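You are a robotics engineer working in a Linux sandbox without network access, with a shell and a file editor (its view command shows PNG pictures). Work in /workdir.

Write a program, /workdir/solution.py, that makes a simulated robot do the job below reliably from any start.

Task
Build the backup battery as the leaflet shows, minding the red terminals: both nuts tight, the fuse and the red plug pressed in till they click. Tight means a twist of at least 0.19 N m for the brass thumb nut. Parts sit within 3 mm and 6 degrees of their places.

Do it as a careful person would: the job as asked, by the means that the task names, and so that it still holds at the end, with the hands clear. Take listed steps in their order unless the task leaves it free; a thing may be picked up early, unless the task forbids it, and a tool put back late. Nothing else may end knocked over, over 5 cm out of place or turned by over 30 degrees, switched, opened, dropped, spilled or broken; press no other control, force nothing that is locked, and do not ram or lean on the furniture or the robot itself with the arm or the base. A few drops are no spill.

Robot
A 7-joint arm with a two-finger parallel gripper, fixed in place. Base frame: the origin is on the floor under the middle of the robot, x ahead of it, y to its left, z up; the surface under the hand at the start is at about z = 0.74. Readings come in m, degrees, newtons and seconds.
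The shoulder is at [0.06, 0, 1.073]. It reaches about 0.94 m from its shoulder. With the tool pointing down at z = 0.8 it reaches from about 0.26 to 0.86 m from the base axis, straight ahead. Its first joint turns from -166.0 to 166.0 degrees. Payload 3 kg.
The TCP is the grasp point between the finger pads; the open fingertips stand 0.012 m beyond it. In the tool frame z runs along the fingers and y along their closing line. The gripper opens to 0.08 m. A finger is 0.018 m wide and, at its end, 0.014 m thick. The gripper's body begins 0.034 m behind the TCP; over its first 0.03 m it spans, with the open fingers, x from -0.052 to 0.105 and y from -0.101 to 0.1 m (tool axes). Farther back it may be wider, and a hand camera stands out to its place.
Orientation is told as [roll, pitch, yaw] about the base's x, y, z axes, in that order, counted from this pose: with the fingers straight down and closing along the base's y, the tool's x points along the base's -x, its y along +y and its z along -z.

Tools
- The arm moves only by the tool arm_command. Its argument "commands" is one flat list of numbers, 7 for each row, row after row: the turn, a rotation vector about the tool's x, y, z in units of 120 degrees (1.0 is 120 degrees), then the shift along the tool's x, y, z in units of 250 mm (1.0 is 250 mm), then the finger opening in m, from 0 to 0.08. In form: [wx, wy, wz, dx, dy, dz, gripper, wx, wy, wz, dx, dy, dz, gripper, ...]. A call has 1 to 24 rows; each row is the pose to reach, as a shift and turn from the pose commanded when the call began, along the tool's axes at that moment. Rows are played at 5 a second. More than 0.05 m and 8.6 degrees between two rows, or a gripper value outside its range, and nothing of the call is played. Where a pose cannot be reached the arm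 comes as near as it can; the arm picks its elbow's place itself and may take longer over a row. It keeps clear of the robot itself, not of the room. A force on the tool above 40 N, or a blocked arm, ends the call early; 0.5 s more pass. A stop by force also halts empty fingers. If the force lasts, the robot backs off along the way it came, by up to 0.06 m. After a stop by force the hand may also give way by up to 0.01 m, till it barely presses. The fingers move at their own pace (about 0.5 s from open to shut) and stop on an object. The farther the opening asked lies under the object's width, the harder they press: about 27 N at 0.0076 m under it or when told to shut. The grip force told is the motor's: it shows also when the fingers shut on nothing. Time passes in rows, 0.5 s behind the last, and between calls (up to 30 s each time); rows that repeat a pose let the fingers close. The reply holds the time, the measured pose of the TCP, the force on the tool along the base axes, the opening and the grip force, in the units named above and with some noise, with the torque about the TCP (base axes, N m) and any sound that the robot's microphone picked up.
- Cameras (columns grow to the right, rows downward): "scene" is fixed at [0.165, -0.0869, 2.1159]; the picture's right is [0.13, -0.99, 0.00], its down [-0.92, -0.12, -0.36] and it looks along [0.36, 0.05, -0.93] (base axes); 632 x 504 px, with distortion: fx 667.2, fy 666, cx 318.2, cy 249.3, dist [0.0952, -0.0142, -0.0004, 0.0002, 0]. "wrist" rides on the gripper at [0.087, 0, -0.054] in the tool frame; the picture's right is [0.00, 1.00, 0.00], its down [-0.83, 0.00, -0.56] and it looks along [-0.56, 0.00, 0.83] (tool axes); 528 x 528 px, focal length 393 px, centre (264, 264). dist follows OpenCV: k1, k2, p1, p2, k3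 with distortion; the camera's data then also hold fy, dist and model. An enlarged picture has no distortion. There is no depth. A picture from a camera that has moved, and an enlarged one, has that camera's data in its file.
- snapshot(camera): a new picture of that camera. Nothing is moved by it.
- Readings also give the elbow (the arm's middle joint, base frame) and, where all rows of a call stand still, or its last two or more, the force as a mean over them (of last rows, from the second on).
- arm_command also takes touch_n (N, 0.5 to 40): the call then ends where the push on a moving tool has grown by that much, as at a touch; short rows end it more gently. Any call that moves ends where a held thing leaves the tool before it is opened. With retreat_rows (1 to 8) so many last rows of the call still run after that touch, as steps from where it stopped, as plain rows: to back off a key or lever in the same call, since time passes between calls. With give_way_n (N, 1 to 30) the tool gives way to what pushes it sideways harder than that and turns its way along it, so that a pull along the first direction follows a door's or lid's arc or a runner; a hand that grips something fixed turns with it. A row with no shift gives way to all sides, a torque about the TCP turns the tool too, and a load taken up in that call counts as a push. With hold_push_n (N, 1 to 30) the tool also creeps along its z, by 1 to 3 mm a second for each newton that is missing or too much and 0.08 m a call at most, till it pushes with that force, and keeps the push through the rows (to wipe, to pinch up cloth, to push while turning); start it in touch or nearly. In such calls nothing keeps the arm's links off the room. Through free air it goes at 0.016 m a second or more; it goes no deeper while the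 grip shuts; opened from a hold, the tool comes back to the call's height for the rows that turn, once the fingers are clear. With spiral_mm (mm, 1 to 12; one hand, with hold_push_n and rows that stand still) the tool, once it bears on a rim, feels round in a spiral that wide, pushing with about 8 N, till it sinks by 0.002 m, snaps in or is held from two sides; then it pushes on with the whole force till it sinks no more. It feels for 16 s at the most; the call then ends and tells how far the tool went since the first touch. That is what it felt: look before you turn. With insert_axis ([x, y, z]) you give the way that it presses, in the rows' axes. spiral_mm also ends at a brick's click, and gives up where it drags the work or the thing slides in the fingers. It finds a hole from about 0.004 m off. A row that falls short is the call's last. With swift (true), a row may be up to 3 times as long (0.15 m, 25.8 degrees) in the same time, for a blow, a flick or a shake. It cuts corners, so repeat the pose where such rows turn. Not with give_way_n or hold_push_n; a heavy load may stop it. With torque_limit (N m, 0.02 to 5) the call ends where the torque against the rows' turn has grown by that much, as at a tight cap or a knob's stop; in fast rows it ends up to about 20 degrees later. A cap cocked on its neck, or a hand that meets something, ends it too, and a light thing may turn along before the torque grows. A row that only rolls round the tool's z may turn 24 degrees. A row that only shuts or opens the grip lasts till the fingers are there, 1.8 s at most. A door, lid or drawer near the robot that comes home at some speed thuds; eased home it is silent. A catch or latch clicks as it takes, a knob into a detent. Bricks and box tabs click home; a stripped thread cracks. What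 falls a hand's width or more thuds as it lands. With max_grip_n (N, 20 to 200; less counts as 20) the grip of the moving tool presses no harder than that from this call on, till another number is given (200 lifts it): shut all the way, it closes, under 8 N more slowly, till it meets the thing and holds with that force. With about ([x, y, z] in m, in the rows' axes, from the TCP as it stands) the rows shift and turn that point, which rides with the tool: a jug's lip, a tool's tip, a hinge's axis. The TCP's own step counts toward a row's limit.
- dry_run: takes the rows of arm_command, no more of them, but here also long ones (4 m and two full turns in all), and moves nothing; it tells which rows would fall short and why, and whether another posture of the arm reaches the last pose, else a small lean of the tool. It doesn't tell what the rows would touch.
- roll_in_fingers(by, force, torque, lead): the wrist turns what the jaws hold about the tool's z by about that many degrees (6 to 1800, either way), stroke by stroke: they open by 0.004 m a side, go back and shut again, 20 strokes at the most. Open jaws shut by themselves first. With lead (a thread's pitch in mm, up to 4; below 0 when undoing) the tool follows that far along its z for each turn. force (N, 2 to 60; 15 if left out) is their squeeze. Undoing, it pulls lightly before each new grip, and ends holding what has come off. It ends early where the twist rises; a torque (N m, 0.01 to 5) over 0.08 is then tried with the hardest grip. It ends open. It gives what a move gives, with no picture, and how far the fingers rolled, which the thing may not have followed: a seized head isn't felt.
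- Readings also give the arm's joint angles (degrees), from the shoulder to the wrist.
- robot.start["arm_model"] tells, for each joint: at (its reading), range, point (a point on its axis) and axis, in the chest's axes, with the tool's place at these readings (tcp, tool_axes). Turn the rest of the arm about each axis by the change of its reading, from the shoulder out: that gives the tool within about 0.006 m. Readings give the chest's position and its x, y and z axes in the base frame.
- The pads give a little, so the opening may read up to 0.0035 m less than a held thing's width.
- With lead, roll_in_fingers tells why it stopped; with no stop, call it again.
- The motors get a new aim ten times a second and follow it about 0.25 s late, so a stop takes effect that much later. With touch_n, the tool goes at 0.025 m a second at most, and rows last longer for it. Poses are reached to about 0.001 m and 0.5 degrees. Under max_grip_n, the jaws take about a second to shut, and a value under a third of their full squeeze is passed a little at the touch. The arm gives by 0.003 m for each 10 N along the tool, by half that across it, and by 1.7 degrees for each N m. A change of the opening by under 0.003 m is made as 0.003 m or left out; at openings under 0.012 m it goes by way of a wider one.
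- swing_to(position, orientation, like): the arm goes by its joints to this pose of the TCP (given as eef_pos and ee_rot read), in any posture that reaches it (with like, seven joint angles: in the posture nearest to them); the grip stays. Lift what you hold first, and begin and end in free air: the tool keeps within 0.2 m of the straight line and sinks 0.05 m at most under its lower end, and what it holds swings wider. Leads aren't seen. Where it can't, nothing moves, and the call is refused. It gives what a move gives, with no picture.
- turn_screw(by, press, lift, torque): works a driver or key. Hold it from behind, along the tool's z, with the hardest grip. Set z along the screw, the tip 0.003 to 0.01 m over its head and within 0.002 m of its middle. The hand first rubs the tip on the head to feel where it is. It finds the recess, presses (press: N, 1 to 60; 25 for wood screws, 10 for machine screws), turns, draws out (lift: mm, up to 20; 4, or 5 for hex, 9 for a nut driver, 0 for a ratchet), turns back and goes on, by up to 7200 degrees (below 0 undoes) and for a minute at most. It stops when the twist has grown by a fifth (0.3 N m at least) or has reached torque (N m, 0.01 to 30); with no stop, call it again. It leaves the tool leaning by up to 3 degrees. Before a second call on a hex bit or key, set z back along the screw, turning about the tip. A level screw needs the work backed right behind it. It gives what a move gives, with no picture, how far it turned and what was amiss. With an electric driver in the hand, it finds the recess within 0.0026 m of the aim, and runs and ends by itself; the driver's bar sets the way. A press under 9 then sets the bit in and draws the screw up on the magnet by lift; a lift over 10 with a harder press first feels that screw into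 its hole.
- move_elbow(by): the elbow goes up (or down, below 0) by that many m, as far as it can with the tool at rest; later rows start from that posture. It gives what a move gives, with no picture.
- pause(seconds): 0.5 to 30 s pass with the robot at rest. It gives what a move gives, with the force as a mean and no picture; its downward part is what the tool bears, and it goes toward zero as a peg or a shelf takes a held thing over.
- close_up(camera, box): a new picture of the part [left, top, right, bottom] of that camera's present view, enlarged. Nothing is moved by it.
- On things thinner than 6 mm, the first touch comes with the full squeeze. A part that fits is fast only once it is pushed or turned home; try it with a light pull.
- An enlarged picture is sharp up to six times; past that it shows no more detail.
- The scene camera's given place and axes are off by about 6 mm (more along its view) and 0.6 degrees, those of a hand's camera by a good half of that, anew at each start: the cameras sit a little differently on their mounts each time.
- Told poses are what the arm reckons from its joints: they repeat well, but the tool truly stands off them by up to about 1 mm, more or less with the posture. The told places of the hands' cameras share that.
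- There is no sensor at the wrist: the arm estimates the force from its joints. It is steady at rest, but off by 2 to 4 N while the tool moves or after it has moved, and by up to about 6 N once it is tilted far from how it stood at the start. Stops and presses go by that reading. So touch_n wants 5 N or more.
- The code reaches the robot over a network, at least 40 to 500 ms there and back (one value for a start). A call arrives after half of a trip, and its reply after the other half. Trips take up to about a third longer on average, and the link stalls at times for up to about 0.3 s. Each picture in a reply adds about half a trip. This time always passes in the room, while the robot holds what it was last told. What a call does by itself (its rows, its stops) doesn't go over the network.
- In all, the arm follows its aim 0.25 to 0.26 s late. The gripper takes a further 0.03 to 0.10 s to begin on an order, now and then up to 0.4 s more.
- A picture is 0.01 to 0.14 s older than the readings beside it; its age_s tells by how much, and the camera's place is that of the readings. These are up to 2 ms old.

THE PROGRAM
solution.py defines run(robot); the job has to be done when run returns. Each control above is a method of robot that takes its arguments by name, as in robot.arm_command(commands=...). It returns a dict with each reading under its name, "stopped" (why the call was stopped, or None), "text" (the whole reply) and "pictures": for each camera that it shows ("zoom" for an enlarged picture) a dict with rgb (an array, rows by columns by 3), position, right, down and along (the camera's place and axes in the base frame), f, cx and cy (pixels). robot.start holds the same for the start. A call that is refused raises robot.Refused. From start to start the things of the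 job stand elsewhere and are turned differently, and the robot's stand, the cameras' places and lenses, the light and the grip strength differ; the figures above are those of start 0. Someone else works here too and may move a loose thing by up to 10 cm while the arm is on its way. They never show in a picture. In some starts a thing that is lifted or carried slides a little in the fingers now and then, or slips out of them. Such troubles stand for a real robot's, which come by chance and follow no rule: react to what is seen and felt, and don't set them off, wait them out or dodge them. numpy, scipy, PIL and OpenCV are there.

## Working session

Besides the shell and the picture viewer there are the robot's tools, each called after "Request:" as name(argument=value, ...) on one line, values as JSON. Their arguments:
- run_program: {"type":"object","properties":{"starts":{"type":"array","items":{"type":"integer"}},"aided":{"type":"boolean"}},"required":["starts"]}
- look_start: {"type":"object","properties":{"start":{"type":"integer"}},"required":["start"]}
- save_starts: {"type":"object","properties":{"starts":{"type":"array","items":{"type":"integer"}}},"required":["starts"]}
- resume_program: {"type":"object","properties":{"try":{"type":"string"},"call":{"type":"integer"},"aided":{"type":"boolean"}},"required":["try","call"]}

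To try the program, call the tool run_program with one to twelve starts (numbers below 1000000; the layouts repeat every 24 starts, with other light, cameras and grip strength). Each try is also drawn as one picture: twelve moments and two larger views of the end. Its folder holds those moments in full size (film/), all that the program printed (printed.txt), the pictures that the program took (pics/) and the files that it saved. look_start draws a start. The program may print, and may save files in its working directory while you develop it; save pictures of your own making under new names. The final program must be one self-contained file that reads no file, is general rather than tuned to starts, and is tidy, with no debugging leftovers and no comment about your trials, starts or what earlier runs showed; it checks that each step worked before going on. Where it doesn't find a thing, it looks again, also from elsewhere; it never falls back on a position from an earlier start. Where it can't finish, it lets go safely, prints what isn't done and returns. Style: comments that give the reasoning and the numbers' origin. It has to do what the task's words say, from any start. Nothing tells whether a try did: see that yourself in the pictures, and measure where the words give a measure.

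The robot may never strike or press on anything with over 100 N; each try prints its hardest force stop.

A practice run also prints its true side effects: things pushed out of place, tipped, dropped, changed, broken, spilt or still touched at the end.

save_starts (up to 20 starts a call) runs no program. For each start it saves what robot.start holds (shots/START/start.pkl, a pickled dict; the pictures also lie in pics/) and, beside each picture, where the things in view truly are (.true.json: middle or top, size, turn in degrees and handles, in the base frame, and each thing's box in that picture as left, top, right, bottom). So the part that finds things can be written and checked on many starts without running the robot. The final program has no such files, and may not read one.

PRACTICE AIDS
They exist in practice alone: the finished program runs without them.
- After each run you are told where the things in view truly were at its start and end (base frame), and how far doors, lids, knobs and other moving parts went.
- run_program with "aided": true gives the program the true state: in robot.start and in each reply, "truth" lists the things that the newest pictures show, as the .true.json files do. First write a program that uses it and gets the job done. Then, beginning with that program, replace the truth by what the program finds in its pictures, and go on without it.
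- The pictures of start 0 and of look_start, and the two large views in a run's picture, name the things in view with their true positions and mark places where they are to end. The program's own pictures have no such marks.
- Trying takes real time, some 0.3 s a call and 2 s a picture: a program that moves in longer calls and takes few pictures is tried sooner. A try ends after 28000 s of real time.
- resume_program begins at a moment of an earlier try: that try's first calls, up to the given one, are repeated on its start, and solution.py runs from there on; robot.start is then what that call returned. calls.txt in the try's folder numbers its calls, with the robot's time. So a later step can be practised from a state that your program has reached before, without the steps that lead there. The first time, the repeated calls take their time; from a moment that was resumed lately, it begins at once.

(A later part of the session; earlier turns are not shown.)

```bash
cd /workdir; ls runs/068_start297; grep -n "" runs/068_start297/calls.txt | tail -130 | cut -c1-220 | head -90
```

```text
calls.txt
film
film.png
pics
printed.txt
solution.py
1111:1111 1610.1 s swing_to
1112:1112 1611.1 s arm_command
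1113:1113 1611.1 s snapshot
1114:1114 1612.6 s swing_to
1115:1115 1613.6 s arm_command
1116:1116 1613.7 s snapshot
1117:1117 1615.2 s swing_to
1118:1118 1616.1 s arm_command
1119:1119 1616.2 s snapshot
1120:1120 1617.7 s swing_to
1121:1121 1618.7 s arm_command
1122:1122 1618.8 s snapshot
1123:1123 1621.0 s swing_to
1124:1124 1622.8 s arm_command
1125:1125 1622.8 s snapshot
1126:1126 1625.8 s swing_to
1127:1127 1627.5 s arm_command
1128:1128 1627.6 s snapshot
1129:1129 1630.0 s swing_to
1130:1130 1631.0 s arm_command
1131:1131 1631.1 s snapshot
1132:1132 1634.4 s swing_to
1133:1133 1635.4 s arm_command
1134:1134 1635.5 s snapshot
1135:1135 1638.0 s swing_to
1136:1136 1639.0 s arm_command
1137:1137 1639.0 s snapshot
1138:1138 1673.1 s swing_to
1139:1139 1674.1 s arm_command
1140:1140 1674.1 s snapshot
1141:1141 1676.3 s swing_to
1142:1142 1677.3 s arm_command
1143:1143 1677.4 s snapshot
1144:1144 1678.9 s swing_to
1145:1145 1679.9 s arm_command
1146:1146 1680.0 s snapshot
1147:1147 1682.7 s swing_to
1148:1148 1683.7 s arm_command
1149:1149 1683.7 s snapshot
1150:1150 1686.0 s swing_to
1151:1151 1687.8 s arm_command
1152:1152 1687.8 s snapshot
1153:1153 1689.5 s swing_to
1154:1154 1690.5 s arm_command
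1155:1155 1690.6 s snapshot
1156:1156 1692.3 s swing_to
1157:1157 1693.3 s arm_command
1158:1158 1693.4 s snapshot
1159:1159 1695.0 s swing_to
1160:1160 1696.0 s arm_command
1161:1161 1696.0 s snapshot
1162:1162 1698.0 s swing_to
1163:1163 1698.9 s arm_command
1164:1164 1699.0 s snapshot
1165:1165 1700.5 s swing_to
1166:1166 1701.5 s arm_command
1167:1167 1701.6 s snapshot
1168:1168 1703.1 s swing_to
1169:1169 1704.0 s arm_command
1170:1170 1704.1 s snapshot
1171:1171 1705.6 s swing_to
1172:1172 1706.6 s arm_command
1173:1173 1706.7 s snapshot
1174:1174 1709.0 s swing_to
1175:1175 1710.7 s arm_command
1176:1176 1710.8 s snapshot
1177:1177 1713.8 s swing_to
1178:1178 1715.5 s arm_command
1179:1179 1715.6 s snapshot
1180:1180 1718.2 s swing_to
1181:1181 1719.2 s arm_command
1182:1182 1719.2 s snapshot
1183:1183 1722.6 s swing_to
1184:1184 1723.6 s arm_command
1185:1185 1723.7 s snapshot
1186:1186 1726.0 s swing_to
1187:1187 1727.0 s arm_command
1188:1188 1727.1 s snapshot
1189:1189 1761.1 s swing_to
1190:1190 1762.1 s arm_command
1191:1191 1762.2 s snapshot
1192:1192 1764.3 s swing_to
1193:1193 1765.2 s arm_command
1194:1194 1765.3 s snapshot
1195:1195 1766.9 s swing_to
1196:1196 1767.9 s arm_command
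1197:1197 1767.9 s snapshot
1198:1198 1770.7 s swing_to
1199:1199 1771.7 s arm_command
1200:1200 1771.7 s snapshot
```

View /workdir/runs/068_start297/film.png

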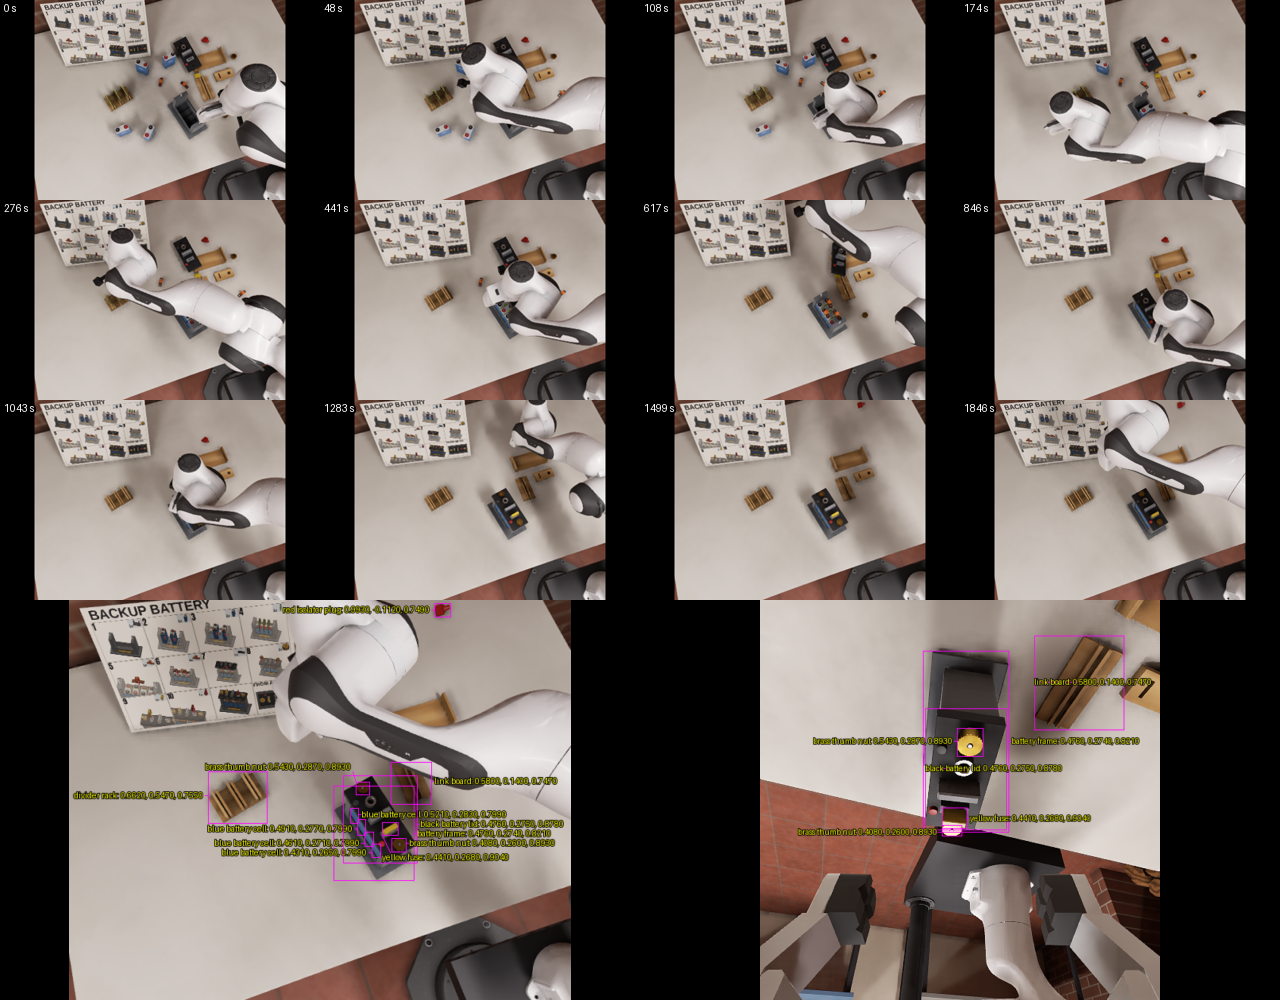

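```bash
cd /workdir && awk '$2>1215 && $2<1345' runs/068_start297/calls.txt | tr '\n' ';' | cut -c1-4000; echo; cat exp/pm.py; ls runs/068_start297/pics | tail -5
```

```text
871 1215.1 s arm_command;872 1216.3 s arm_command;873 1216.4 s close_up;874 1219.0 s arm_command;875 1226.2 s swing_to;876 1227.4 s arm_command;877 1227.5 s snapshot;878 1227.6 s close_up;879 1229.9 s arm_command;880 1229.9 s snapshot;881 1230.0 s close_up;882 1231.3 s arm_command;883 1232.1 s arm_command;884 1232.8 s arm_command;885 1233.6 s arm_command;886 1234.4 s arm_command;887 1235.2 s arm_command;888 1236.0 s arm_command;889 1236.8 s arm_command;890 1237.6 s arm_command;891 1238.3 s arm_command;892 1238.4 s close_up;893 1239.3 s arm_command;894 1240.1 s arm_command;895 1240.9 s arm_command;896 1241.7 s arm_command;897 1242.5 s arm_command;898 1243.2 s arm_command;899 1244.0 s arm_command;900 1245.4 s arm_command;901 1247.0 s arm_command;902 1248.2 s arm_command;903 1248.3 s snapshot;904 1248.4 s close_up;905 1248.8 s snapshot;906 1248.9 s close_up;907 1268.3 s arm_command;908 1272.5 s swing_to;909 1273.7 s arm_command;910 1273.7 s snapshot;911 1273.8 s close_up;912 1276.6 s arm_command;913 1277.8 s arm_command;914 1277.8 s close_up;915 1279.9 s arm_command;916 1280.7 s arm_command;917 1281.9 s arm_command;918 1283.5 s arm_command;919 1284.9 s arm_command;920 1286.1 s arm_command;921 1286.1 s close_up;922 1287.9 s arm_command;923 1289.8 s swing_to;924 1291.3 s arm_command;925 1292.8 s swing_to;926 1293.7 s arm_command;927 1293.8 s snapshot;928 1298.0 s swing_to;929 1298.9 s arm_command;930 1299.0 s snapshot;931 1301.6 s swing_to;932 1302.6 s arm_command;933 1302.7 s snapshot;934 1308.5 s swing_to;935 1309.5 s arm_command;936 1309.5 s snapshot;937 1311.7 s swing_to;938 1312.6 s arm_command;939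 1312.7 s snapshot;940 1314.3 s swing_to;941 1315.3 s arm_command;942 1315.3 s snapshot;943 1318.1 s swing_to;944 1319.0 s arm_command;945 1319.1 s snapshot;946 1321.4 s swing_to;947 1323.2 s arm_command;948 1323.2 s snapshot;949 1325.6 s swing_to;950 1327.3 s arm_command;951 1327.4 s snapshot;952 1329.7 s swing_to;953 1331.4 s arm_command;954 1331.5 s snapshot;955 1333.0 s swing_to;956 1333.9 s arm_command;957 1334.0 s snapshot;958 1335.9 s swing_to;959 1336.9 s arm_command;960 1337.0 s snapshot;961 1338.5 s swing_to;962 1339.5 s arm_command;963 1339.5 s snapshot;964 1341.0 s swing_to;965 1342.0 s arm_command;966 1342.1 s snapshot;967 1344.4 s swing_to;

"""pm.py RUN t0 t1 n [wrist|zoom]: montage of a run's own pictures between two robot times"""
import sys,glob,os,cv2,numpy as np
run,t0,t1,n=sys.argv[1],float(sys.argv[2]),float(sys.argv[3]),int(sys.argv[4]);kind=sys.argv[5] if len(sys.argv)>5 else ''
calls=[l.split() for l in open(f'/workdir/runs/{run}/calls.txt')]
shots=[float(c[1]) for c in calls if c and c[-1] in('snapshot','close_up')]
fs=[f for f in sorted(glob.glob(f'/workdir/runs/{run}/pics/*.png'),key=lambda f:int(os.path.basename(f).split('_')[0])) if 'scene' not in f]
P=[(t,f) for t,f in zip(shots[::-1],fs[::-1]) if t0<=t<=t1 and kind in os.path.basename(f)][::-1];P=[P[int(k)] for k in np.linspace(0,len(P)-1,min(n,len(P)))]
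ims=[]
for t,f in P:
    im=cv2.resize(cv2.imread(f),(300,300),interpolation=cv2.INTER_AREA);cv2.putText(im,'%.0f %s'%(t,os.path.basename(f)[:4]),(4,16),0,.5,(0,0,255),2);ims.append(im)
while len(ims)%4: ims.append(np.zeros_like(ims[0]))
cv2.imwrite('/workdir/tmp/m.png',np.vstack([np.hstack(ims[k:k+4]) for k in range(0,len(ims),4)]))
992_wrist.png
995_wrist.json
995_wrist.png
998_wrist.json
998_wrist.png
```

```bash
cd /workdir && cat src/j_job.py
```

```text
# ---------------------------------------------------------------- the job

class Job:
    TRIES = 30  # grips and setbacks for one part
    # Where a part is aimed at, try after try (mm): the seats leave 0.5 to 1 mm a side, and chamfers as much again.
    AIMS = [(0, 0), (0, 0), (0.9, 0), (-0.9, 0), (0, 1.1), (0, -1.1), (0, 2), (0, -2)]

    def __init__(self, robot):
        self.arm = Arm(robot)
        self.bench = Bench(self.arm)
        self.planner = Planner(self.bench)
        self.done = 0  # the number of the last seat whose step is finished
        self.stuck = 0  # how many times running there has been no plan
        self.foresight = 6  # how many more times, at the most, the parts that come after the lid are seen to before it
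        self.slid = np.zeros(3)  # how far the battery has been slid to make room
        self.goal = self.arm.T  # the tool pose at which a part is to be taken or left next

    # ---- taking and leaving

    def approach(self, part, grip):
        """Hover over the place where the part is to be gripped."""
        self.goal = part.T @ grip.poses[0]
        posture = Station(self.bench, part, part.T, grip).postures[0]
        self.arm.set_jaws(max(grip.widths[0] + 14 * MM, 0.05))
        self.bench.travel(pose(p=way_up(self.goal) * HOVER) @ self.goal, posture)

    def descend(self, part, grip):
        """Go down to the part from the hovering place, with the jaws as wide as there is room for."""
        arm, bench = self.arm, self.bench
        tool, width = part.T @ grip.poses[0], grip.widths[0]
        if np.isinf(Station(bench, part, part.T, grip, room=0.5 * MM).costs[0]) or gap(arm.T, tool)[1] > 20:
            raise Setback(f"the {part.name} lies otherwise than it seemed")
        way = way_up(tool)
        openings = [ajar(width) + extra * MM * bool(width) for extra in (0, 3, 6, 10)]
        gaps = [clearance(tool, hand(o), bench.things, way * HOVER, 3 * MM)[0] for o in openings]
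        arm.set_jaws(max(o for o, g in zip(openings, gaps) if g >= gaps[0] - 0.1 * MM))
        bench.go(pose(p=way * 0.04) @ tool)
        if part not in bench.trusted and not bench.outlined(part, bench.look(part.corners, wide=False)):
            bench.trusted.append(part)
            part.views = []
            bench.go(pose(p=way * HOVER) @ tool)
            raise Setback(f"the {part.name} seems to have been moved")
        part.tried.append(grip.poses[0])
        if not (arm.feel(pose(p=way * 0.006) @ tool) and arm.feel(tool)):
            arm.move(pose(p=way * HOVER) @ tool)
            bench.recover(part)
            bench.review(part.middle)
            raise Setback(f"the fingers met something on the way to the {part.name}")
        return tool

    def seize(self, part, grip):
        arm, width = self.arm, grip.widths[0]
        tool = self.descend(part, grip)
        if part.corners[:, 2].max() < TABLE + 6 * MM:  # for a thin part the fingers bear on the table with some 3 N
            arm.move(shift(z=-min(finger.lift for finger in fingers(tool, width)) - 1 * MM) @ tool)
        arm.roll([0] * 2, [min(arm.asked, ajar(width - 2 * MM))] * 2)  # with little run-up the pads meet it gently
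        arm.set_jaws(0)
        if not max(0.5 * MM, 0.5 * width - 2 * MM) < arm.opening < width + 2 * MM:
            part.fumbles += 1
            self.unhand(max(width, arm.opening))
            self.bench.recover(part)
            raise Setback(f"the grip on the {part.name} failed")
        return tool

    def unhand(self, width, back=0.0):
        """Open, and go up; but first back along the fingers by so much."""
        arm = self.arm
        arm.set_jaws(ajar(width))
        tool, way = arm.aim @ shift(z=-back), way_up(arm.aim)
        arm.feel(*[tool] * bool(back), pose(p=way * 0.025) @ tool)
        arm.move(pose(p=way * HOVER) @ tool)  # as far as the arm reaches

    def take(self, part, grip):
        arm, bench = self.arm, self.bench
        self.approach(part, grip)
        bench.inspect(part)
        tool = self.seize(part, grip)
        bench.hold(part, inv(grip.poses[0]), min(grip.widths[0], arm.opening + 2 * MM))
        arm.feel(shift(z=0.02) @ tool)
        bench.check_hold()
        bench.go(pose(p=way_up(tool) * HOVER) @ tool)
        bench.sight_load(bench.look(bench.load().corners, wide=False))
        slid, swivel = gap(inv(bench.in_hand), grip.poses[0])
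        if slid > 13 * MM and swivel < 12:  # the 18 mm pads have next to no hold left, so it isn't carried off
            drop = (part.T - tool @ bench.in_hand)[2, 3]
            arm.feel(shift(z=drop + 0.02) @ tool, shift(z=drop) @ tool)  # back the way it came, out of a slot maybe
            self.let_go()
            raise Setback(f"the {part.name} has slid almost out of the fingers")

    def bear_down(self, part, grip):
        """Set the fingertips down, so that they press with some 6 N."""
        tool = self.descend(part, grip)
        self.arm.feel(shift(z=-0.01) @ tool, force=8)
        self.arm.move(shift(z=-1.5 * MM) @ self.arm.T)
        return tool

    def shove(self, part, grip, way):
        """Move a part over the table with the shut fingertips."""
        arm, bench = self.arm, self.bench
        self.approach(part, grip)
        bench.inspect(part)
        tool = self.bear_down(part, grip)
        arm.feel(shift(*way) @ arm.aim, force=20)
        gone = (arm.T - tool)[:3, 3] * (1, 1, 0)
        part.T = shift(*gone) @ part.T
        arm.feel(shift(*gone - 4 * MM * unit(way)) @ tool)
        self.unhand(0)
        arm.set_jaws(0.06)
        bench.recover(part)

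    def slide(self, grip, way):
        """Slide the battery over the table. It lags some 6 mm behind the hand, as arm and grip give."""
        arm, bench, frame, lag = self.arm, self.bench, self.bench.built[0], 6 * MM * unit(way)
        self.approach(frame, grip)
        views = bench.look()
        bench.check_around(views[0])
        bench.sight_battery(views)
        bench.trusted.append(frame)
        tool, before = self.seize(frame, grip), frame.middle
        arm.feel(shift(*way + lag) @ tool, force=25)
        bench.shift_battery(shift(*(arm.T - tool)[:2, 3] - lag[:2]) @ frame.T)
        self.unhand(grip.widths[0], back=0.04)  # out from under the lid's end
        if bench.sight_battery(bench.look()) < 0.35:  # it may have lagged and turned
            bench.recover(frame)
        self.slid += (frame.middle - before) * (1, 1, 0)

    def look_ahead(self):
        """With its lid on, the battery is harder to slide and to reach over. So now is the time to slide it, if it
        stands too far off for the upright hand or bars the way to a later part. Returns a plan to fetch such a part."""
        planner, barred = self.planner, self.planner.barred(self.bench.loose("nut", "fuse", "plug"))

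        def enough():
            return all(map(planner.within_grasp, barred)) and all(planner.stance(seat) for seat in SEATS if seat.stop)

        for part in barred:
            self.bench.recover(part)
        slide = not enough() and planner.make_room(enough, (0.035, 0.05))
        if slide:
            self.slide(*slide)
        plan = planner.removal(planner.barred(barred))
        if not (slide or plan):
            self.foresight = 0
            self.slide_back()
        return plan

    def slide_back(self):
        """Nothing may end over 5 cm out of its place; 4 cm leave some for what the nuts' strokes drag."""
        for rest in (0.015, 0.028) * 3:
            way = rest * unit(self.slid) - self.slid
            grip = np.linalg.norm(self.slid) > 0.04 and self.planner.slide_grip(way)
            try:
                if grip:
                    self.slide(grip, way)
            except Setback as setback:
                print(f"the battery: {setback}")

    def draw(self, aid, goal):
        """Draw a wooden aid toward the goal; it clings to the fingertips better than to the table."""
        arm, bench, plan = self.arm, self.bench, self.planner.drawing(aid, goal)
        if not plan:
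            raise Setback("the hand has no room")
        grip, goal = plan
        self.approach(aid, grip)
        settle(aid, bench.look(aid.corners), bench.things, STANDING, (4, 2, 1))
        self.bear_down(aid, grip)
        hold = inv(aid.T) @ arm.aim
        arm.feel(goal @ hold, force=20)
        aid.T = arm.aim @ inv(hold)
        bench.go(shift(z=4 * MM) @ arm.T)
        self.unhand(grip.widths[0])

    def let_go(self):
        self.bench.check_hold()
        part = self.bench.release()
        self.unhand(self.bench.width)
        return part

    def carry_to(self, station):
        """Bring the load over the station and see that, as it is held by then, the hand has room there."""
        bench = self.bench
        self.goal = station.T @ inv(bench.in_hand)
        bench.travel(shift(z=station.rise) @ self.goal, station.postures[0])
        views = bench.look(np.vstack([bench.load().corners, bench.held.at(station.T).corners]))
        bench.sight_load(views)
        bench.check_around(views[0])
        if not self.planner.recheck(station):
            raise Setback(f"the {bench.held.name} has shifted in the fingers")
        return views

    def put_down(self, station):
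        arm, bench = self.arm, self.bench
        self.carry_to(station)
        bench.go(shift(z=0.035) @ station.T @ inv(bench.in_hand))
        if station.in_holder:
            return self.stand_up(station)
        if arm.feel(shift(z=0.004) @ station.T @ inv(bench.in_hand)):
            arm.feel(station.T @ inv(bench.in_hand))
        part = self.let_go()
        if gap(station.T, station.rest.T)[1] > 1:
            bench.recover(part)

    def set_aside(self):
        """Lower the load onto a bare spot till it or the fingers touch, however it may be held."""
        arm, bench = self.arm, self.bench
        turns = np.array([rz(yaw) @ DOWN for yaw in range(0, 360, 45)])
        tools = self.planner.bare_spots(bench.held)[0] @ pose(turns, 0.15 * UP)
        postures, reached = arm.kin.postures(tools)
        k = (np.abs(postures - arm.q).max(1) + 1000 * ~reached).argmin()
        bench.travel(tools[k], postures[k])
        arm.feel(shift(z=(TIP + 2) * MM - 0.15) @ tools[k])
        return self.let_go()

    def stand_up(self, station):
        """From just over the holder, drop the load into its slot."""
        arm, bench, holder = self.arm, self.bench, self.bench.named("holder")[0]
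        local, sunk = inv(holder.T) @ station.T, inv(holder.T) @ station.rest.T

        def tool(up):
            return shift(z=up) @ holder.T @ local @ inv(bench.in_hand)

        for up in (0.014, 0.009):
            views = bench.look(np.vstack([bench.load().corners, holder.corners]))
            bench.sight_load(views)
            if bench.sight_holder(views) < 0.3:
                bench.go(tool(HOVER))
                bench.recover(holder)
                raise Setback("the holder isn't where it was")
            arm.feel(tool(up))
        arm.feel(tool(0))
        bench.check_hold()
        if (arm.T - tool(0))[2, 3] > 3 * MM:
            bench.go(tool(HOVER))
            raise Setback("it won't go into the holder")
        self.let_go().T = holder.T @ sunk

    # ---- putting a part in

    def insert(self, station):
        """Lower the load into its seat and let go. Returns the part, or None if it won't go in."""
        arm, bench, seat = self.arm, self.bench, station.seat
        stop = max(station.stop, seat.stop)

        def goal(up, x=0.0, y=0.0):
            return nearest_twin(seat.name, seat_pose(seat, bench.built) @ shift(x, y, up), station.T)

        def tool(*place):
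            return goal(*place) @ inv(bench.in_hand)

        def lower(*places):
            """Tells whether the tool came within 2.5 mm of the last place's height."""
            arm.feel(*(tool(*place) for place in places))
            bench.check_hold()
            return (arm.T - tool(*places[-1]))[2, 3] < 2.5 * MM

        def sight():
            views = bench.look(np.vstack([bench.load().corners, bench.held.at(goal(seat.gate)).corners]))
            bench.sight_load(views)
            bench.sight_battery(views, seat.on)
            if seat.name == "nut":
                bench.sight_stud(views, seat)

        if bench.sight_battery(self.carry_to(station), seat.on) < 0.2:
            bench.recover(bench.built[0])
            raise Setback("the battery isn't where it was")
        past = (PILLAR_TOP - FLOOR - 10) * MM
        by_pillar = [(past + 0.06, seat.aside), (past, seat.aside), (past - 0.03, seat.aside / 3)]
        arm.snapped = False
        if lower(*by_pillar * bool(seat.aside), (seat.gate + 0.012,)):
            for x, y in np.array(self.AIMS) * MM:
                sight()
                for _ in range(4):  # the arm lands better after a move than it corrects at rest
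                    lower((seat.gate + 0.005, x, y))
                    lower((seat.gate + 0.0015, x, y))
                    if np.linalg.norm((bench.load().T - goal(0, x, y))[:2, 3]) < 0.3 * MM:
                        break
                if (lower((max(seat.gate - 0.005, stop), x, y))
                        and (seat.gate < 0.02 or lower((stop + 0.005,))) and lower((stop,))):
                    if seat.gate < 0.02:  # a small part may have swivelled in the fingers instead of going in
                        bench.sight_load(bench.look(bench.load().corners, wide=False))
                    if self.sits(bench.load(), seat, stop):
                        if station.stop < stop or seat is SEATS[-1] and arm.T[2, 2] < -0.9:
                            self.push_home(arm.aim, stop + 2 * MM)
                        part = self.let_go()
                        part.T = shift(z=seat.stop - stop) @ part.T
                        return part
                bench.go(shift(z=max(0, (goal(seat.gate + 0.008) - bench.load().T)[2, 3])) @ arm.T)
        bench.go(shift(z=(goal(station.rise + stop) - bench.load().T)[2, 3]) @ arm.T)

    def sits(self, part, seat, stop=0.0):
        """Whether the part is in its seat, or at most stop over it, within the task's 3 mm and 6 degrees. The small
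        parts on the lid are seen up to 3.5 mm too high; a nut or a fuse that isn't fast stands 6 mm higher still."""
        local = inv(seat_pose(seat, self.bench.built)) @ part.T
        skew = gap(np.eye(4), nearest_twin(part.name, local, np.eye(4)))[1]
        x, y, z = apply(local, part.shape.centre) - apply(nearest_twin(part.name, np.eye(4), local), part.shape.centre)
        return np.hypot(x, y) < 2.8 * MM and -3 * MM < z < stop + (4.4 if seat.stop else 2.8) * MM and skew < 5

    def verify(self, part, seat, stop=0.0):
        """See that the part sits, from where the hand is or else from other sides."""
        bench, views, left, axes = self.bench, [], part.T, self.bench.built[0].T[:3, :3]
        # A divider shows little but its tab, whose close edges would as well suit a leaning one. Yet between
        # two cells it has only 0.5 mm a side to lean, turn or shift in. Within its own plane it may catch on
        # the frame's wall and tip, and that doesn't show edge-on.
        play, normal = ((1, 0.1, 0.1, 0.3, 1, 1), axes[:, 0]) if part.name == "divider" else ((1,) * 6, UP)

        def fit(start):
            part.T = start
            return adjust([part], views, bench.things, (2, 1), np.multiply(play, (2, 2, 2, 1.5, 1.5, 2)), axes), part.T

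        for attempt in range(3):
            if attempt or abs(unit((self.arm.T @ bench.camera)[:3, 3] - part.middle) @ normal) < 0.3:
                bench.vantage(part.middle, 0.22, views, normal=normal)
            views = bench.look(part.corners)
            starts = [left, nearest_twin(part.name, shift(z=stop) @ seat_pose(seat, bench.built), left)]
            part.T = max(map(fit, starts), key=lambda result: result[0])[1]
            bench.sight_battery(views, seat.on)
            edges = adjust([part], views, bench.things, (1, 0.5), play, axes)
            bench.paint(views, part)
            orient(part, views)
            if edges > 0.4 and bench.shows(part, views)[0] > 0.1 and self.sits(part, seat, stop):
                part.T = nearest_twin(part.name, part.T, seat_pose(seat, bench.built))
                return True
        part.T = left
        return False

    def choose(self, seat):
        """A plan for the next grip. Empty if, for want of one, something else was done that may help."""
        bench, planner = self.bench, self.planner
        planner.patient = self.stuck < 4
        while seat.name == "lid" and self.foresight:
            self.foresight -= 1
            plan = self.look_ahead()
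            if plan:
                return plan
        parts, into_frame = bench.loose(seat.name), inv(bench.built[0].T)
        # One that has fallen onto the battery would be in the way of the others.
        astray = [part for part in parts if (np.abs(apply(into_frame, part.middle)[:2]) < (0.09, 0.045)).all()]
        plan = astray and planner.plan(astray, seat) or planner.plan(parts, seat)
        self.stuck = 0 if plan else self.stuck + 1
        if self.stuck % 5 == 1 or not parts:  # something may have been seen wrongly
            bench.reconsider(parts)
            return ()
        return plan or planner.clearing(parts, seat) or self.rearrange(parts, seat)

    def rearrange(self, parts, seat):
        """Push a part to where it can be gripped; where that can't be done or hasn't helped, slide the battery."""
        planner = self.planner
        push = planner.seat_open(parts[0], seat) and planner.shoving(parts)
        slide = (self.stuck > 3 or not push) and planner.make_room(
            lambda: planner.workable(parts, seat) and planner.plan(parts, seat))
        if slide:
            self.slide(*slide)
        elif push:
            self.shove(*push)
        else:
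            raise Setback("the hand has no room")

    def place(self, seat):
        """Get a part into the seat, by way of the table where no one grip does for both ends of the way."""
        bench, planner = self.bench, self.planner
        station, doubts, bumps = None, 0, [self.arm.bumps]
        for _ in range(self.TRIES):
            try:
                if self.arm.bumps > bumps[-1]:  # something isn't as it was thought to be
                    bumps.append(self.arm.bumps)
                    if len(bumps) > 4:
                        break
                    bench.review(self.arm.T[:3, 3] * (1, 1, 0) + (TABLE + 0.04) * UP)
                if not bench.held:
                    for part in bench.loose(seat.name):
                        # One that has turned out to be in stays in. With its foot hidden, it may seem too deep.
                        x, y, z = part.middle - part.at(seat_pose(seat, bench.built)).middle
                        if np.hypot(x, y) < 8 * MM and z < seat.stop + 5 * MM and self.verify(part, seat, seat.stop):
                            return part
                    plan = self.choose(seat)
                    if not plan:
                        continue
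                    part, grip, station = plan
                    self.take(part, grip)
                    doubts = int(grip.costs[0] >= Grips.MAKESHIFT)
                if bench.load_edges < 0.3:  # there is no telling how it is held
                    station, doubts = None, doubts + 1
                station = station and planner.recheck(station) or planner.replan(seat, doubts)
                if not station:
                    bench.recover(self.set_aside())
                    continue
                if not station.seat:
                    self.put_down(station)
                    continue
                part = self.insert(station)
                doubts += 1
                if not part:
                    bench.mishaps.append(self.goal)  # after so many aims it counts twice
                    raise Setback("it won't go in")
                if not self.verify(part, station.seat, seat.stop):
                    bench.recover(part)
                    raise Setback("it doesn't sit right")
                if station.seat is seat:
                    return part
            except Setback as setback:
                print(f"{seat.label}: {setback}")
                bench.mishaps.append(self.goal)
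                station = None
        raise Setback(f"{seat.label} isn't in its place")

    # ---- making a part fast

    def hover_over(self, seat, opening):
        """Go over the seat with the tool upright. Returns the tool's axes where it closes along the frame's y."""
        planner = self.planner
        slide = not planner.stance(seat) and planner.make_room(lambda: planner.stance(seat))
        if slide:
            self.slide(*slide)
        if not planner.stance(seat):
            raise Setback("the hand can't stand upright over it")
        R, tool, posture = planner.stance(seat)
        self.arm.set_jaws(opening)
        self.bench.travel(tool, posture)
        return R

    def screw(self, nut, seat):
        """Run the nut down and tighten it. The strokes keep within 35 degrees of the frame's y, where the
        fingers clear the sockets, and their tips stay 8 mm over the nut's foot, above the terminals' caps."""
        arm, bench = self.arm, self.bench
        free, high, low = 30 * MM, (8 + TIP) * MM, (3 + TIP) * MM

        def tool(angle, height):
            return pose(rz(angle) @ R, nut.T[:3, 3] + height * UP)

        def sight():
            """Follow the nut, and the battery that the strokes drag along. Returns the way left to go."""
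            views, before = bench.look(nut.corners, wide=False), nut.T
            if adjust([nut], views, bench.things, (3, 1.5, 0.8, 0.5), (0.5, 0.5, 0.01, 1.5, 1.5, 3)) < 0.35:
                nut.T = before
                raise Setback("the nut can't be made out")
            after, nut.T = nut.T, before
            bench.shift_battery(shift(*(after - before)[:2, 3]) @ bench.built[0].T)
            nut.T = after
            return (nut.T - seat_pose(seat, bench.built))[2, 3]

        R = self.hover_over(seat, free)
        bench.sight_battery(bench.look(nut.corners))
        left, stalls = sight(), 0
        if not (arm.feel(tool(35, high + 0.012)) and arm.feel(tool(35, high))):
            raise Setback("the fingers met something on the way to the nut")
        # The nut's height is seen up to 3.5 mm wrong, but its changes to 0.3 mm. So it is turned, 1.2 mm at a
        # time, till it stops sinking: twice over if it still seems high. One that hasn't caught stands 6 mm up.
        while not stalls or left > 2.2 * MM * stalls:
            for _ in range(6):
                # Rows of 23 degrees, and a rest at each end because the arm lags behind the jaws.
                bench.go(tool(35, high))
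                if stalls:  # the thread may not have caught: bear on it with some 5 N
                    arm.set_jaws(0)
                    arm.move(tool(35, high - 1.5 * MM))
                if not arm.roll([0, 0, 23, 46, 70, 70, 70, 70, 46, 23, 0], [0] * 7 + [free] * 4):
                    raise Setback(f"a stroke was stopped: {arm.state['stopped']}")
                nut.T = shift(z=-LEAD * MM * 70 / 360) @ nut.T
            before, left = left, sight()
            stalls = stalls + 1 if before - left < 0.35 * MM else 0
            if stalls > 2:
                raise Setback("the nut doesn't run down")
        # The pads hold best with the whole knurl between them; that low, they have to keep to the side
        # away from the cap. The twist is felt to about 0.1 N m only, so it has to pass 0.22 N m in six of
        # eight strokes, and each of them goes on till the pads slip: at 0.25 N m for a 25 N grip, more for a harder.
        start, tight = 30 * (seat.T[0, 3] < 0), []
        while sum(tight[-8:]) < 6:
            if len(tight) == 40:
                raise Setback("the nut doesn't get tight")
            bench.go(tool(start, high))
            if len(tight) % 4 == 0:
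                sight()
            arm.feel(tool(start, low))
            arm.set_jaws(0)
            tight.append(not arm.roll(range(5, 31, 5), torque_limit=0.22))
            if tight[-1]:
                arm.roll(np.linspace(0, gap(arm.T, tool(start - 30, low))[1], 5)[1:])
            arm.set_jaws(free)
        arm.feel(shift(z=0.025) @ arm.aim)

    def push_home(self, tool, travel):
        """Push down from the tool pose, 1.5 mm (5 N) more at a time, till the catch is heard. Catches take
        25 N at the most, so one that has borne 31 N in silence was home already. Returns the way gone."""
        arm, unloaded = self.arm, self.arm.state["wrist_force"][2]
        for depth in np.arange(0, 20, 1.5) * MM:
            moved = arm.play(arm.aim, [shift(z=-depth) @ tool])
            gone = (tool - arm.T)[2, 3]
            if not moved or arm.snapped or gone > travel or arm.state["wrist_force"][2] - unloaded > 31:
                break
        arm.play(arm.aim, [shift(z=1 * MM - gone) @ tool])
        return gone

    def press(self, part, seat):
        """Press the part home with the shut fingertips."""
        arm = self.arm
        R = self.hover_over(seat, 0)
        tool = pose(R, part.T[:3, 3] + (part.shape.corners[:, 2].max() + TIP * MM) * UP)
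        arm.feel(shift(z=0.012) @ tool)
        arm.feel(shift(z=0.003) @ tool)
        part.T = shift(z=-self.push_home(tool, 0.012)) @ part.T
        self.bench.go(shift(z=0.05) @ tool)
        arm.set_jaws(0.05)

    def fasten(self, part, seat):
        for _ in range(4):
            try:
                if part.name == "nut":
                    self.screw(part, seat)
                elif not self.arm.snapped:
                    self.press(part, seat)
                if self.verify(part, seat):
                    return
                self.arm.snapped = False
            except Setback as setback:
                print(f"{seat.label}: {setback}")
                self.arm.set_jaws(0.032)
                self.arm.move(shift(z=0.04) @ self.arm.T)
        raise Setback(f"{seat.label} isn't fast")

    # ---- from first to last

    def build(self):
        self.bench.survey()
        homes = {aid.name: aid.T for aid in self.bench.loose(*AIDS)}
        for seat in SEATS[self.done + 1:]:
            part = self.place(seat)
            self.bench.built.append(part)
            if seat.stop:
                self.fasten(part, seat)
            self.done += 1
            self.slide_back()
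        self.tidy_up(homes)

    def astray(self, aid, home):
        """Look at the aid. Returns the pose it has to go back to, if it is near the task's 5 cm or 30 degrees off."""
        self.bench.recover(aid)
        home = min(home, home @ pose(rz(180)), key=lambda T: gap(T, aid.T)[1])  # its ends look alike
        return home if np.greater(gap(home, aid.T), (0.04, 24)).any() else None

    def tidy_up(self, homes):
        """The wooden aids are light: a part that falls, or is taken off one, may push it aside. One that
        is drawn back may nudge another, so they are all looked at till none is astray."""
        for tries_left in range(4, -1, -1):
            amiss = []
            for aid in self.bench.loose(*homes):
                try:
                    home = self.astray(aid, homes[aid.name])
                    if home is not None:
                        amiss.append(aid.name)
                        if tries_left:
                            self.draw(aid, home)
                except Setback as setback:
                    print(f"the {aid.name}: {setback}")
            if not amiss:
                return
        raise Setback(f"the {' and the '.join(amiss)} couldn't be put back")

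    def withdraw(self):
        """Put down what is still held, if need be right where it is, and take the hand away."""
        arm, bench = self.arm, self.bench
        try:
            if bench.held:
                self.set_aside()
        except Setback:
            if bench.held:
                arm.feel(shift(z=-bench.load().lift) @ arm.T)
                self.let_go()
        arm.move(*bench.loft(arm.T, arm.q, 0.28)[:2])


def run(robot):
    job = Job(robot)
    for stage in (job.build, job.withdraw):
        try:
            stage()
        except (Setback, LookupError, ValueError) as trouble:  # the last two: a fit or a plan with nothing to go on
            print(f"Given up: {trouble}.")
    missing = [seat.label for seat in SEATS[job.done + 1:]]
    print(f"Not done: {', '.join(missing)}." if missing else "The battery is built.")
```

```bash
cd /workdir && python3 exp/pm.py 068_start297 1270 1345 16
```

```text
(no output)
```

View /workdir/tmp/m.png

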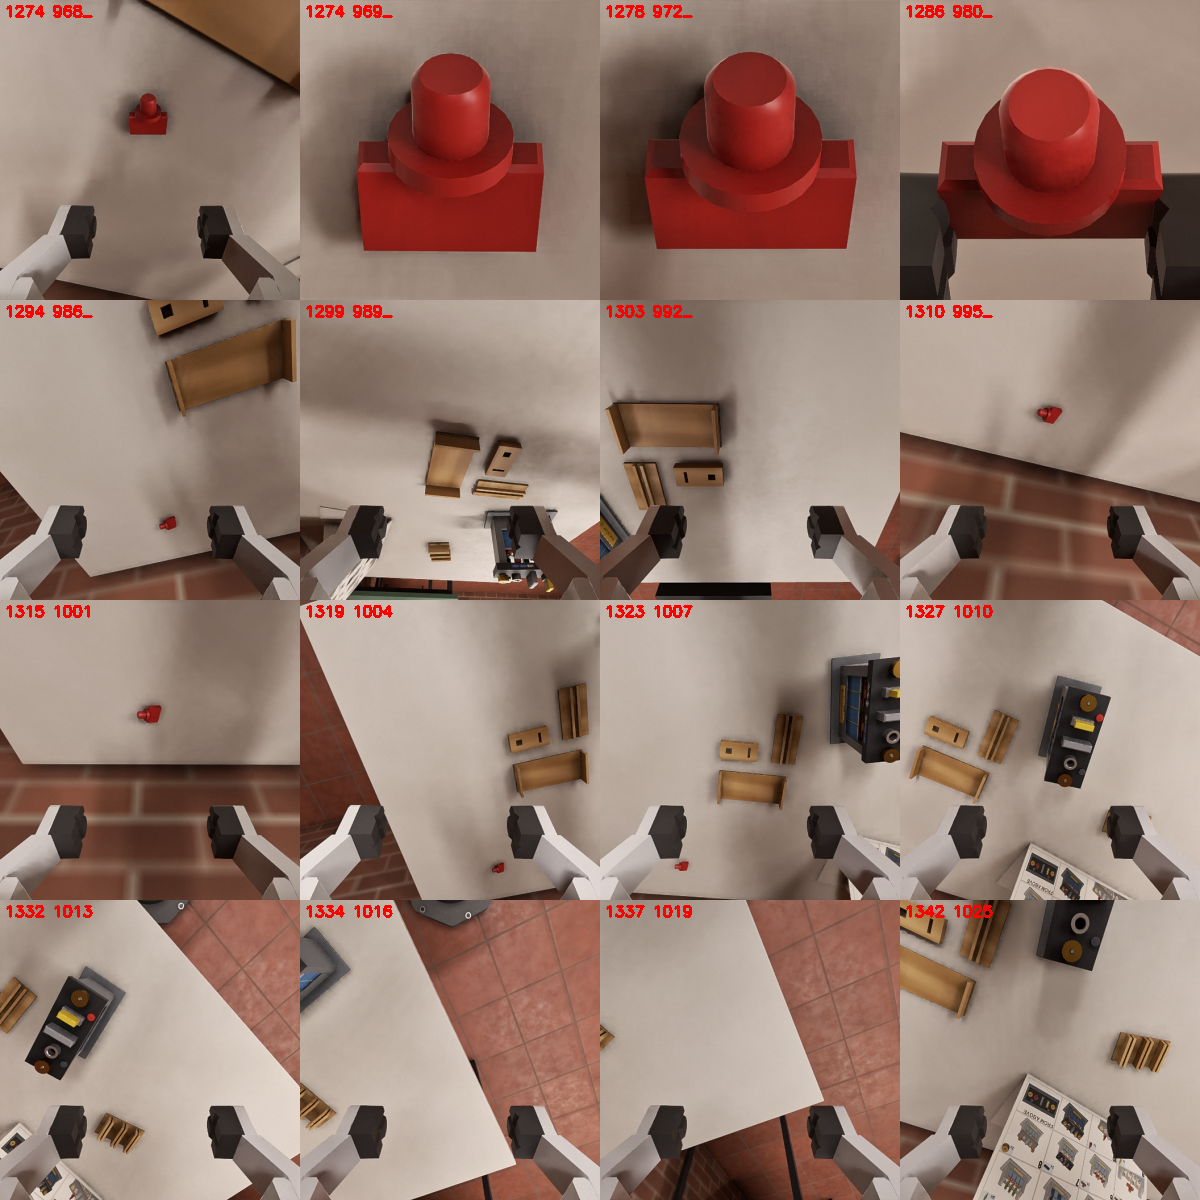

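```bash
cd /workdir && cat src/g_arm.py; sed -n 1,160p src/h_bench.py
```

```text
# ---------------------------------------------------------------- moving the arm

class Setback(Exception):
    """Something went amiss that a new look and a new try may mend."""


class Arm:
    GUARD = 10  # N: clear of the 2 to 6 N by which the force is misjudged in motion

    def __init__(self, robot):
        self.robot, self.state, self.kin = robot, robot.start, Kinematics(robot.start)
        self.aim, self.asked = self.T, min(self.opening, 0.08)  # the pose and the opening last commanded
        self.tip = np.zeros(3)  # the point, in the tool's axes, whose place matters most
        self.snapped = False  # whether a catch has been heard to snap
        self.bumps = 0  # how often the robot has stopped at its own force limit

    @property
    def T(self):
        return pose(Rotation.from_euler("xyz", self.state["ee_rot"], degrees=True).as_matrix() @ DOWN,
                    self.state["eef_pos"])

    @property
    def q(self):
        return np.array(self.state["joint angles"], float)

    @property
    def opening(self):
        return float(self.state["opening"])

    def call(self, control, aim, **arguments):
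        """Work one of the robot's controls. Tells whether it ran through without a stop."""
        try:
            self.state = getattr(self.robot, control)(**arguments)
        except self.robot.Refused as refusal:
            raise Setback(f"{control} was refused: {refusal}") from None
        self.aim = self.T if self.state["stopped"] else aim
        self.bumps += "its limit" in str(self.state["stopped"])
        self.snapped |= any(word in str(self.state.get("heard")) for word in ("snap", "click"))
        return not self.state["stopped"]

    def play(self, origin, poses, jaws=None, **options):
        """One row for each pose, with an opening if given; origin stands for the pose last commanded."""
        jaws = [self.asked] * len(poses) if jaws is None else jaws
        for first in range(0, len(poses), 24):
            local, openings = inv(origin) @ np.array(poses[first:first + 24]), jaws[first:first + 24]
            rows = np.column_stack([np.degrees(rotvec_of(local[:, :3, :3])) / 120, local[:, :3, 3] / 0.25, openings])
            origin, self.asked = origin @ local[-1], openings[-1]
            if not self.call("arm_command", origin, commands=rows.ravel().tolist(), **options):
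                return False
        return True

    def roll(self, angles, jaws=None, **options):
        """Rows that only turn about the tool's z, by these angles from where it is."""
        return self.play(self.aim, [self.aim @ pose(rz(angle)) for angle in angles], jaws, **options)

    def move(self, *goals, step=0.03, **options):
        """Straight from goal to goal, at step (m) a row. The arm stays up to 1 mm off its aim, partly
        by chance and partly for good, so each move takes out 0.6 of what the last one left at the tip."""
        distance, angle = gap(self.aim, self.T)
        origin = self.T
        if distance < 3 * MM and angle < 0.6:
            origin = shift(*0.6 * (apply(self.T, self.tip) - apply(self.aim, self.tip))) @ self.aim
        poses = [origin]
        for goal in goals:
            start = poses[-1]
            distance, angle = gap(start, goal)
            n = int(max(distance / step, angle / 7)) + 1
            poses += [between(start, goal, (k + 1) / n) for k in range(n)]
        return self.play(origin, poses[1:], **options)

    def feel(self, *goals, force=GUARD):
        """Like move, but slowly, and ending at a touch."""
        return self.move(*goals, step=0.01, touch_n=force)

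    def swing(self, T, q):
        """Go by the joints to posture q; where the robot declines, lead the tool the same way by rows."""
        angles = Rotation.from_matrix(T[:3, :3] @ DOWN).as_euler("xyz", degrees=True)
        try:
            return self.call("swing_to", T, position=T[:3, 3].tolist(), orientation=angles.tolist(), like=q.tolist())
        except Setback:
            return self.move(*self.kin.forward(np.linspace(self.q, q, 12))[0][1:-1], T) and gap(self.T, T)[0] < 0.01

    def set_jaws(self, opening):
        for _ in range(2):  # a stop by force would leave the fingers halted
            if self.roll([0] * 3, [min(opening, 0.08)] * 3):
                break


# ---------------------------------------------------------------- what stands where

class Bench:
    """The things on the table, kept up to date from the hand camera, and the ways between them."""

    def __init__(self, arm):
        self.arm, self.optics, self.rng = arm, Optics(), np.random.default_rng(0)
        self.things = []  # all but the held one
        self.built = []  # those of them that make up the battery so far, the frame first
        self.held = self.in_hand = None
        self.width = 0.0  # of the held part between the pads
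        self.load_edges = 1.0  # the share of its edges that were last found
        self.trusted = []  # things that seemed gone since the last grip, but were found in their places
        self.mishaps = []  # the tool poses that were aimed at when something went amiss
        pictures = arm.robot.start["pictures"]
        self.lens = View(pictures["wrist"], self.optics)
        self.camera = inv(arm.T) @ self.lens.told
        # The fixed camera is aimed at the work, so it tells in which direction to look.
        eye, along = (np.array(pictures["scene"][key], float) for key in ("position", "along"))
        self.ahead = pose(rz(heading(eye + along * (TABLE - eye[2]) / along[2])))
        self.places = apply(self.ahead, np.stack(np.meshgrid(
            np.arange(0.15, 1.1, 0.007), np.arange(-0.7, 0.7, 0.007), [TABLE], indexing="ij"), -1)[:, :, 0])
        self.margin = None  # how far inside the table's edge the places lie

    def named(self, name):
        return [thing for thing in self.things if thing.name == name]

    def loose(self, *names):
        return [thing for thing in self.things if thing.name in names and thing not in self.built]

    def obstacles(self, *ignored):
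        return [TABLE_TOP] + [thing for thing in self.things if thing not in ignored]

    def place_of(self, point):
        """The index of the place under the point."""
        distances = np.linalg.norm(self.places - point, axis=2)
        return np.unravel_index(distances.argmin(), distances.shape)

    def distance_to(self, thing):
        """From each of the places to the thing's footprint."""
        sides = ConvexHull(thing.corners[:, :2]).equations
        return (self.places[..., :2] @ sides[:, :2].T + sides[:, 2]).max(-1)

    def load(self):
        return self.held.at(self.arm.T @ self.in_hand)

    def carried(self):
        return hand(self.arm.opening) + ([self.held.at(self.in_hand)] if self.held else [])

    def arm_room(self, postures):
        """For each posture, the least gap that the wrist and the forearm leave."""
        _, points, axes = self.arm.kin.forward(postures)
        y, gaps = axes[:, 5], []
        for link, z in ((WRIST, axes[:, 6]), (FOREARM, axes[:, 4])):
            poses = pose(np.stack([np.cross(y, z), y, z], -1), points[:, 5])
            gaps.append(clearance(poses, [Thing("arm", link, np.eye(4))], self.obstacles()))
        return np.minimum(*gaps)

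    # ---- getting about

    def loft(self, T, q, floor):
        """The way up from T till nothing hangs lower than floor over the table: straight up as far as
        the arm reaches, then drawn in toward the robot. Returns two poses and the last one's posture."""
        rise = max(0, TABLE + floor - min(apply(T, thing.corners)[:, 2].min() for thing in self.carried()))
        straight = pose(p=np.linspace(rise, 0, 12)[:, None] * UP) @ T
        drawn = pose(p=rise * UP - np.arange(0, 0.3, 0.02)[:, None] * unit(T[:3, 3] * (1, 1, 0))) @ T
        first = straight[self.arm.kin.solve(straight, q)[1].argmax()]
        postures, reached = self.arm.kin.solve(drawn, q, relax=0.2)
        return first, drawn[reached.argmax()], postures[reached.argmax()]

    def clear_between(self, *poses):
        poses = np.array(poses)
        return clearance(poses[:-1], self.carried(), self.obstacles(), np.diff(poses[:, :3, 3], axis=0)).min() > 0

    def travel(self, T, q):
        """Up, across by the joints, and down to T: as low as leaves 25 mm of room all the way."""
        arm = self.arm
        distance, angle = gap(arm.T, T)
        if distance < 0.06 and angle < 15 and np.abs(arm.q - q).max() < 40 and self.clear_between(arm.T, T):
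            return self.go(T)
        for floor, detour in ((0.13, 0), (0.19, 0), (0.25, 0), (0.25, 0.1), (0.3, 0.15)):
            (a0, a1, qa), (b0, b1, qb) = self.loft(arm.T, arm.q, floor), self.loft(T, q, floor)
            stops = [(b1, qb)]
            if detour:
                half = arm.kin.forward((qa + qb) / 2)[0][0]
                half[:3, 3] = unit(half[:3, 3] * (1, 1, 0)) * (0.62 - detour) + UP * max(a1[2, 3], b1[2, 3])
                postures, reached = arm.kin.solve(half, (qa + qb) / 2)
                stops = [(half, postures[0])] * int(reached[0]) + stops
            corners = [qa] + [posture for _, posture in stops]
            way = np.concatenate([np.linspace(*leg, 30) for leg in itertools.pairwise(corners)])
            gaps = clearance(arm.kin.forward(way)[0], self.carried(), self.obstacles()), self.arm_room(way)
            if np.min(gaps) < 25 * MM or not self.clear_between(b1, b0, T):
                continue
            if gap(arm.T, a1)[0] > 5 * MM:
                self.go(a0, a1)
            swung = all(arm.swing(*stop) for stop in stops)
            self.check_hold()
            if swung:
                return self.go(b0, T)
        raise Setback("no free way")

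    def go(self, *goals):
        done = self.arm.move(*goals)
        self.check_hold()
        if not done:
            raise Setback(f"stopped on the way: {self.arm.state['stopped']}")
        if np.greater(gap(self.arm.T, goals[-1]), (0.01, 5)).any():
            raise Setback("the arm fell short")

    def check_hold(self):
        """Fingers that have closed up have lost their part. It is looked for once it lies still."""
        if self.held and self.arm.opening < max(0.5 * MM, 0.3 * self.width):
            part = self.release()
            part.T = shift(z=-part.lift) @ part.T
            self.arm.set_jaws(0.06)
            self.recover(part)
            raise Setback(f"the {part.name} slipped out of the fingers")

    def hold(self, part, in_hand, width):
        self.things.remove(part)
        self.held, self.in_hand, self.width, self.load_edges = part, in_hand, width, 1.0
        self.trusted, part.views, part.fumbles = [], [], 0

    def release(self):
        """Count the held part among the things on the table again."""
        part, part.T = self.held, self.arm.T @ self.in_hand
        self.things.append(part)
        self.held, self.arm.tip = None, np.zeros(3)
        return part

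    # ---- taking pictures

    def look(self, *details, wide=True):
        """A picture from where the hand is, and enlarged ones round each of the sets of points."""
        T, robot, side = self.arm.T, self.arm.robot, self.lens.size[0]
        cover = fingers(T, self.arm.opening) + ([self.load()] if self.held else [])
        pictures = [robot.snapshot(camera="wrist")["pictures"]["wrist"]] if wide else []
        for points in details:
            uv = self.lens.pixels(apply(inv(T @ self.camera @ self.optics.mount), points)).clip(0, side)
            size = np.clip(np.ptp(uv, axis=0).max() * 1.1 + 30, side / 5, side)
            corner = np.clip((uv.min(0) + uv.max(0) - size) / 2, 0, side - size)
            if size < 0.8 * side or not pictures:
                box = np.r_[corner, corner + size].clip(0, side).tolist()
                pictures.append(robot.close_up(camera="wrist", box=box)["pictures"]["zoom"])
        return [View(picture, self.optics, cover) for picture in pictures]

    def in_sight(self, things, tools, load):
        """For each tool pose, the share of the things' surface that is in the picture and not behind the load."""
        cameras = tools @ self.camera
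        points = np.vstack([apply(thing.T, thing.shape.patches[0][::6]) for thing in things])
        rays = points - cameras[:, None, :3, 3]
        seen = self.lens.inside(self.lens.pixels(rays @ cameras[:, :3, :3]))
        i, j = np.nonzero(seen)
        seen[i, j] = load.shape.cast(apply(inv(load.T), cameras[i, :3, 3]), rays[i, j] @ load.T[:3, :3])[0] > 1
        return seen.mean(1)

    def vantage(self, point, distance, views=(), lowest=0.0, normal=UP):
        """Go where the camera has the point in plain sight, from another side than the views had, and 20 degrees
```

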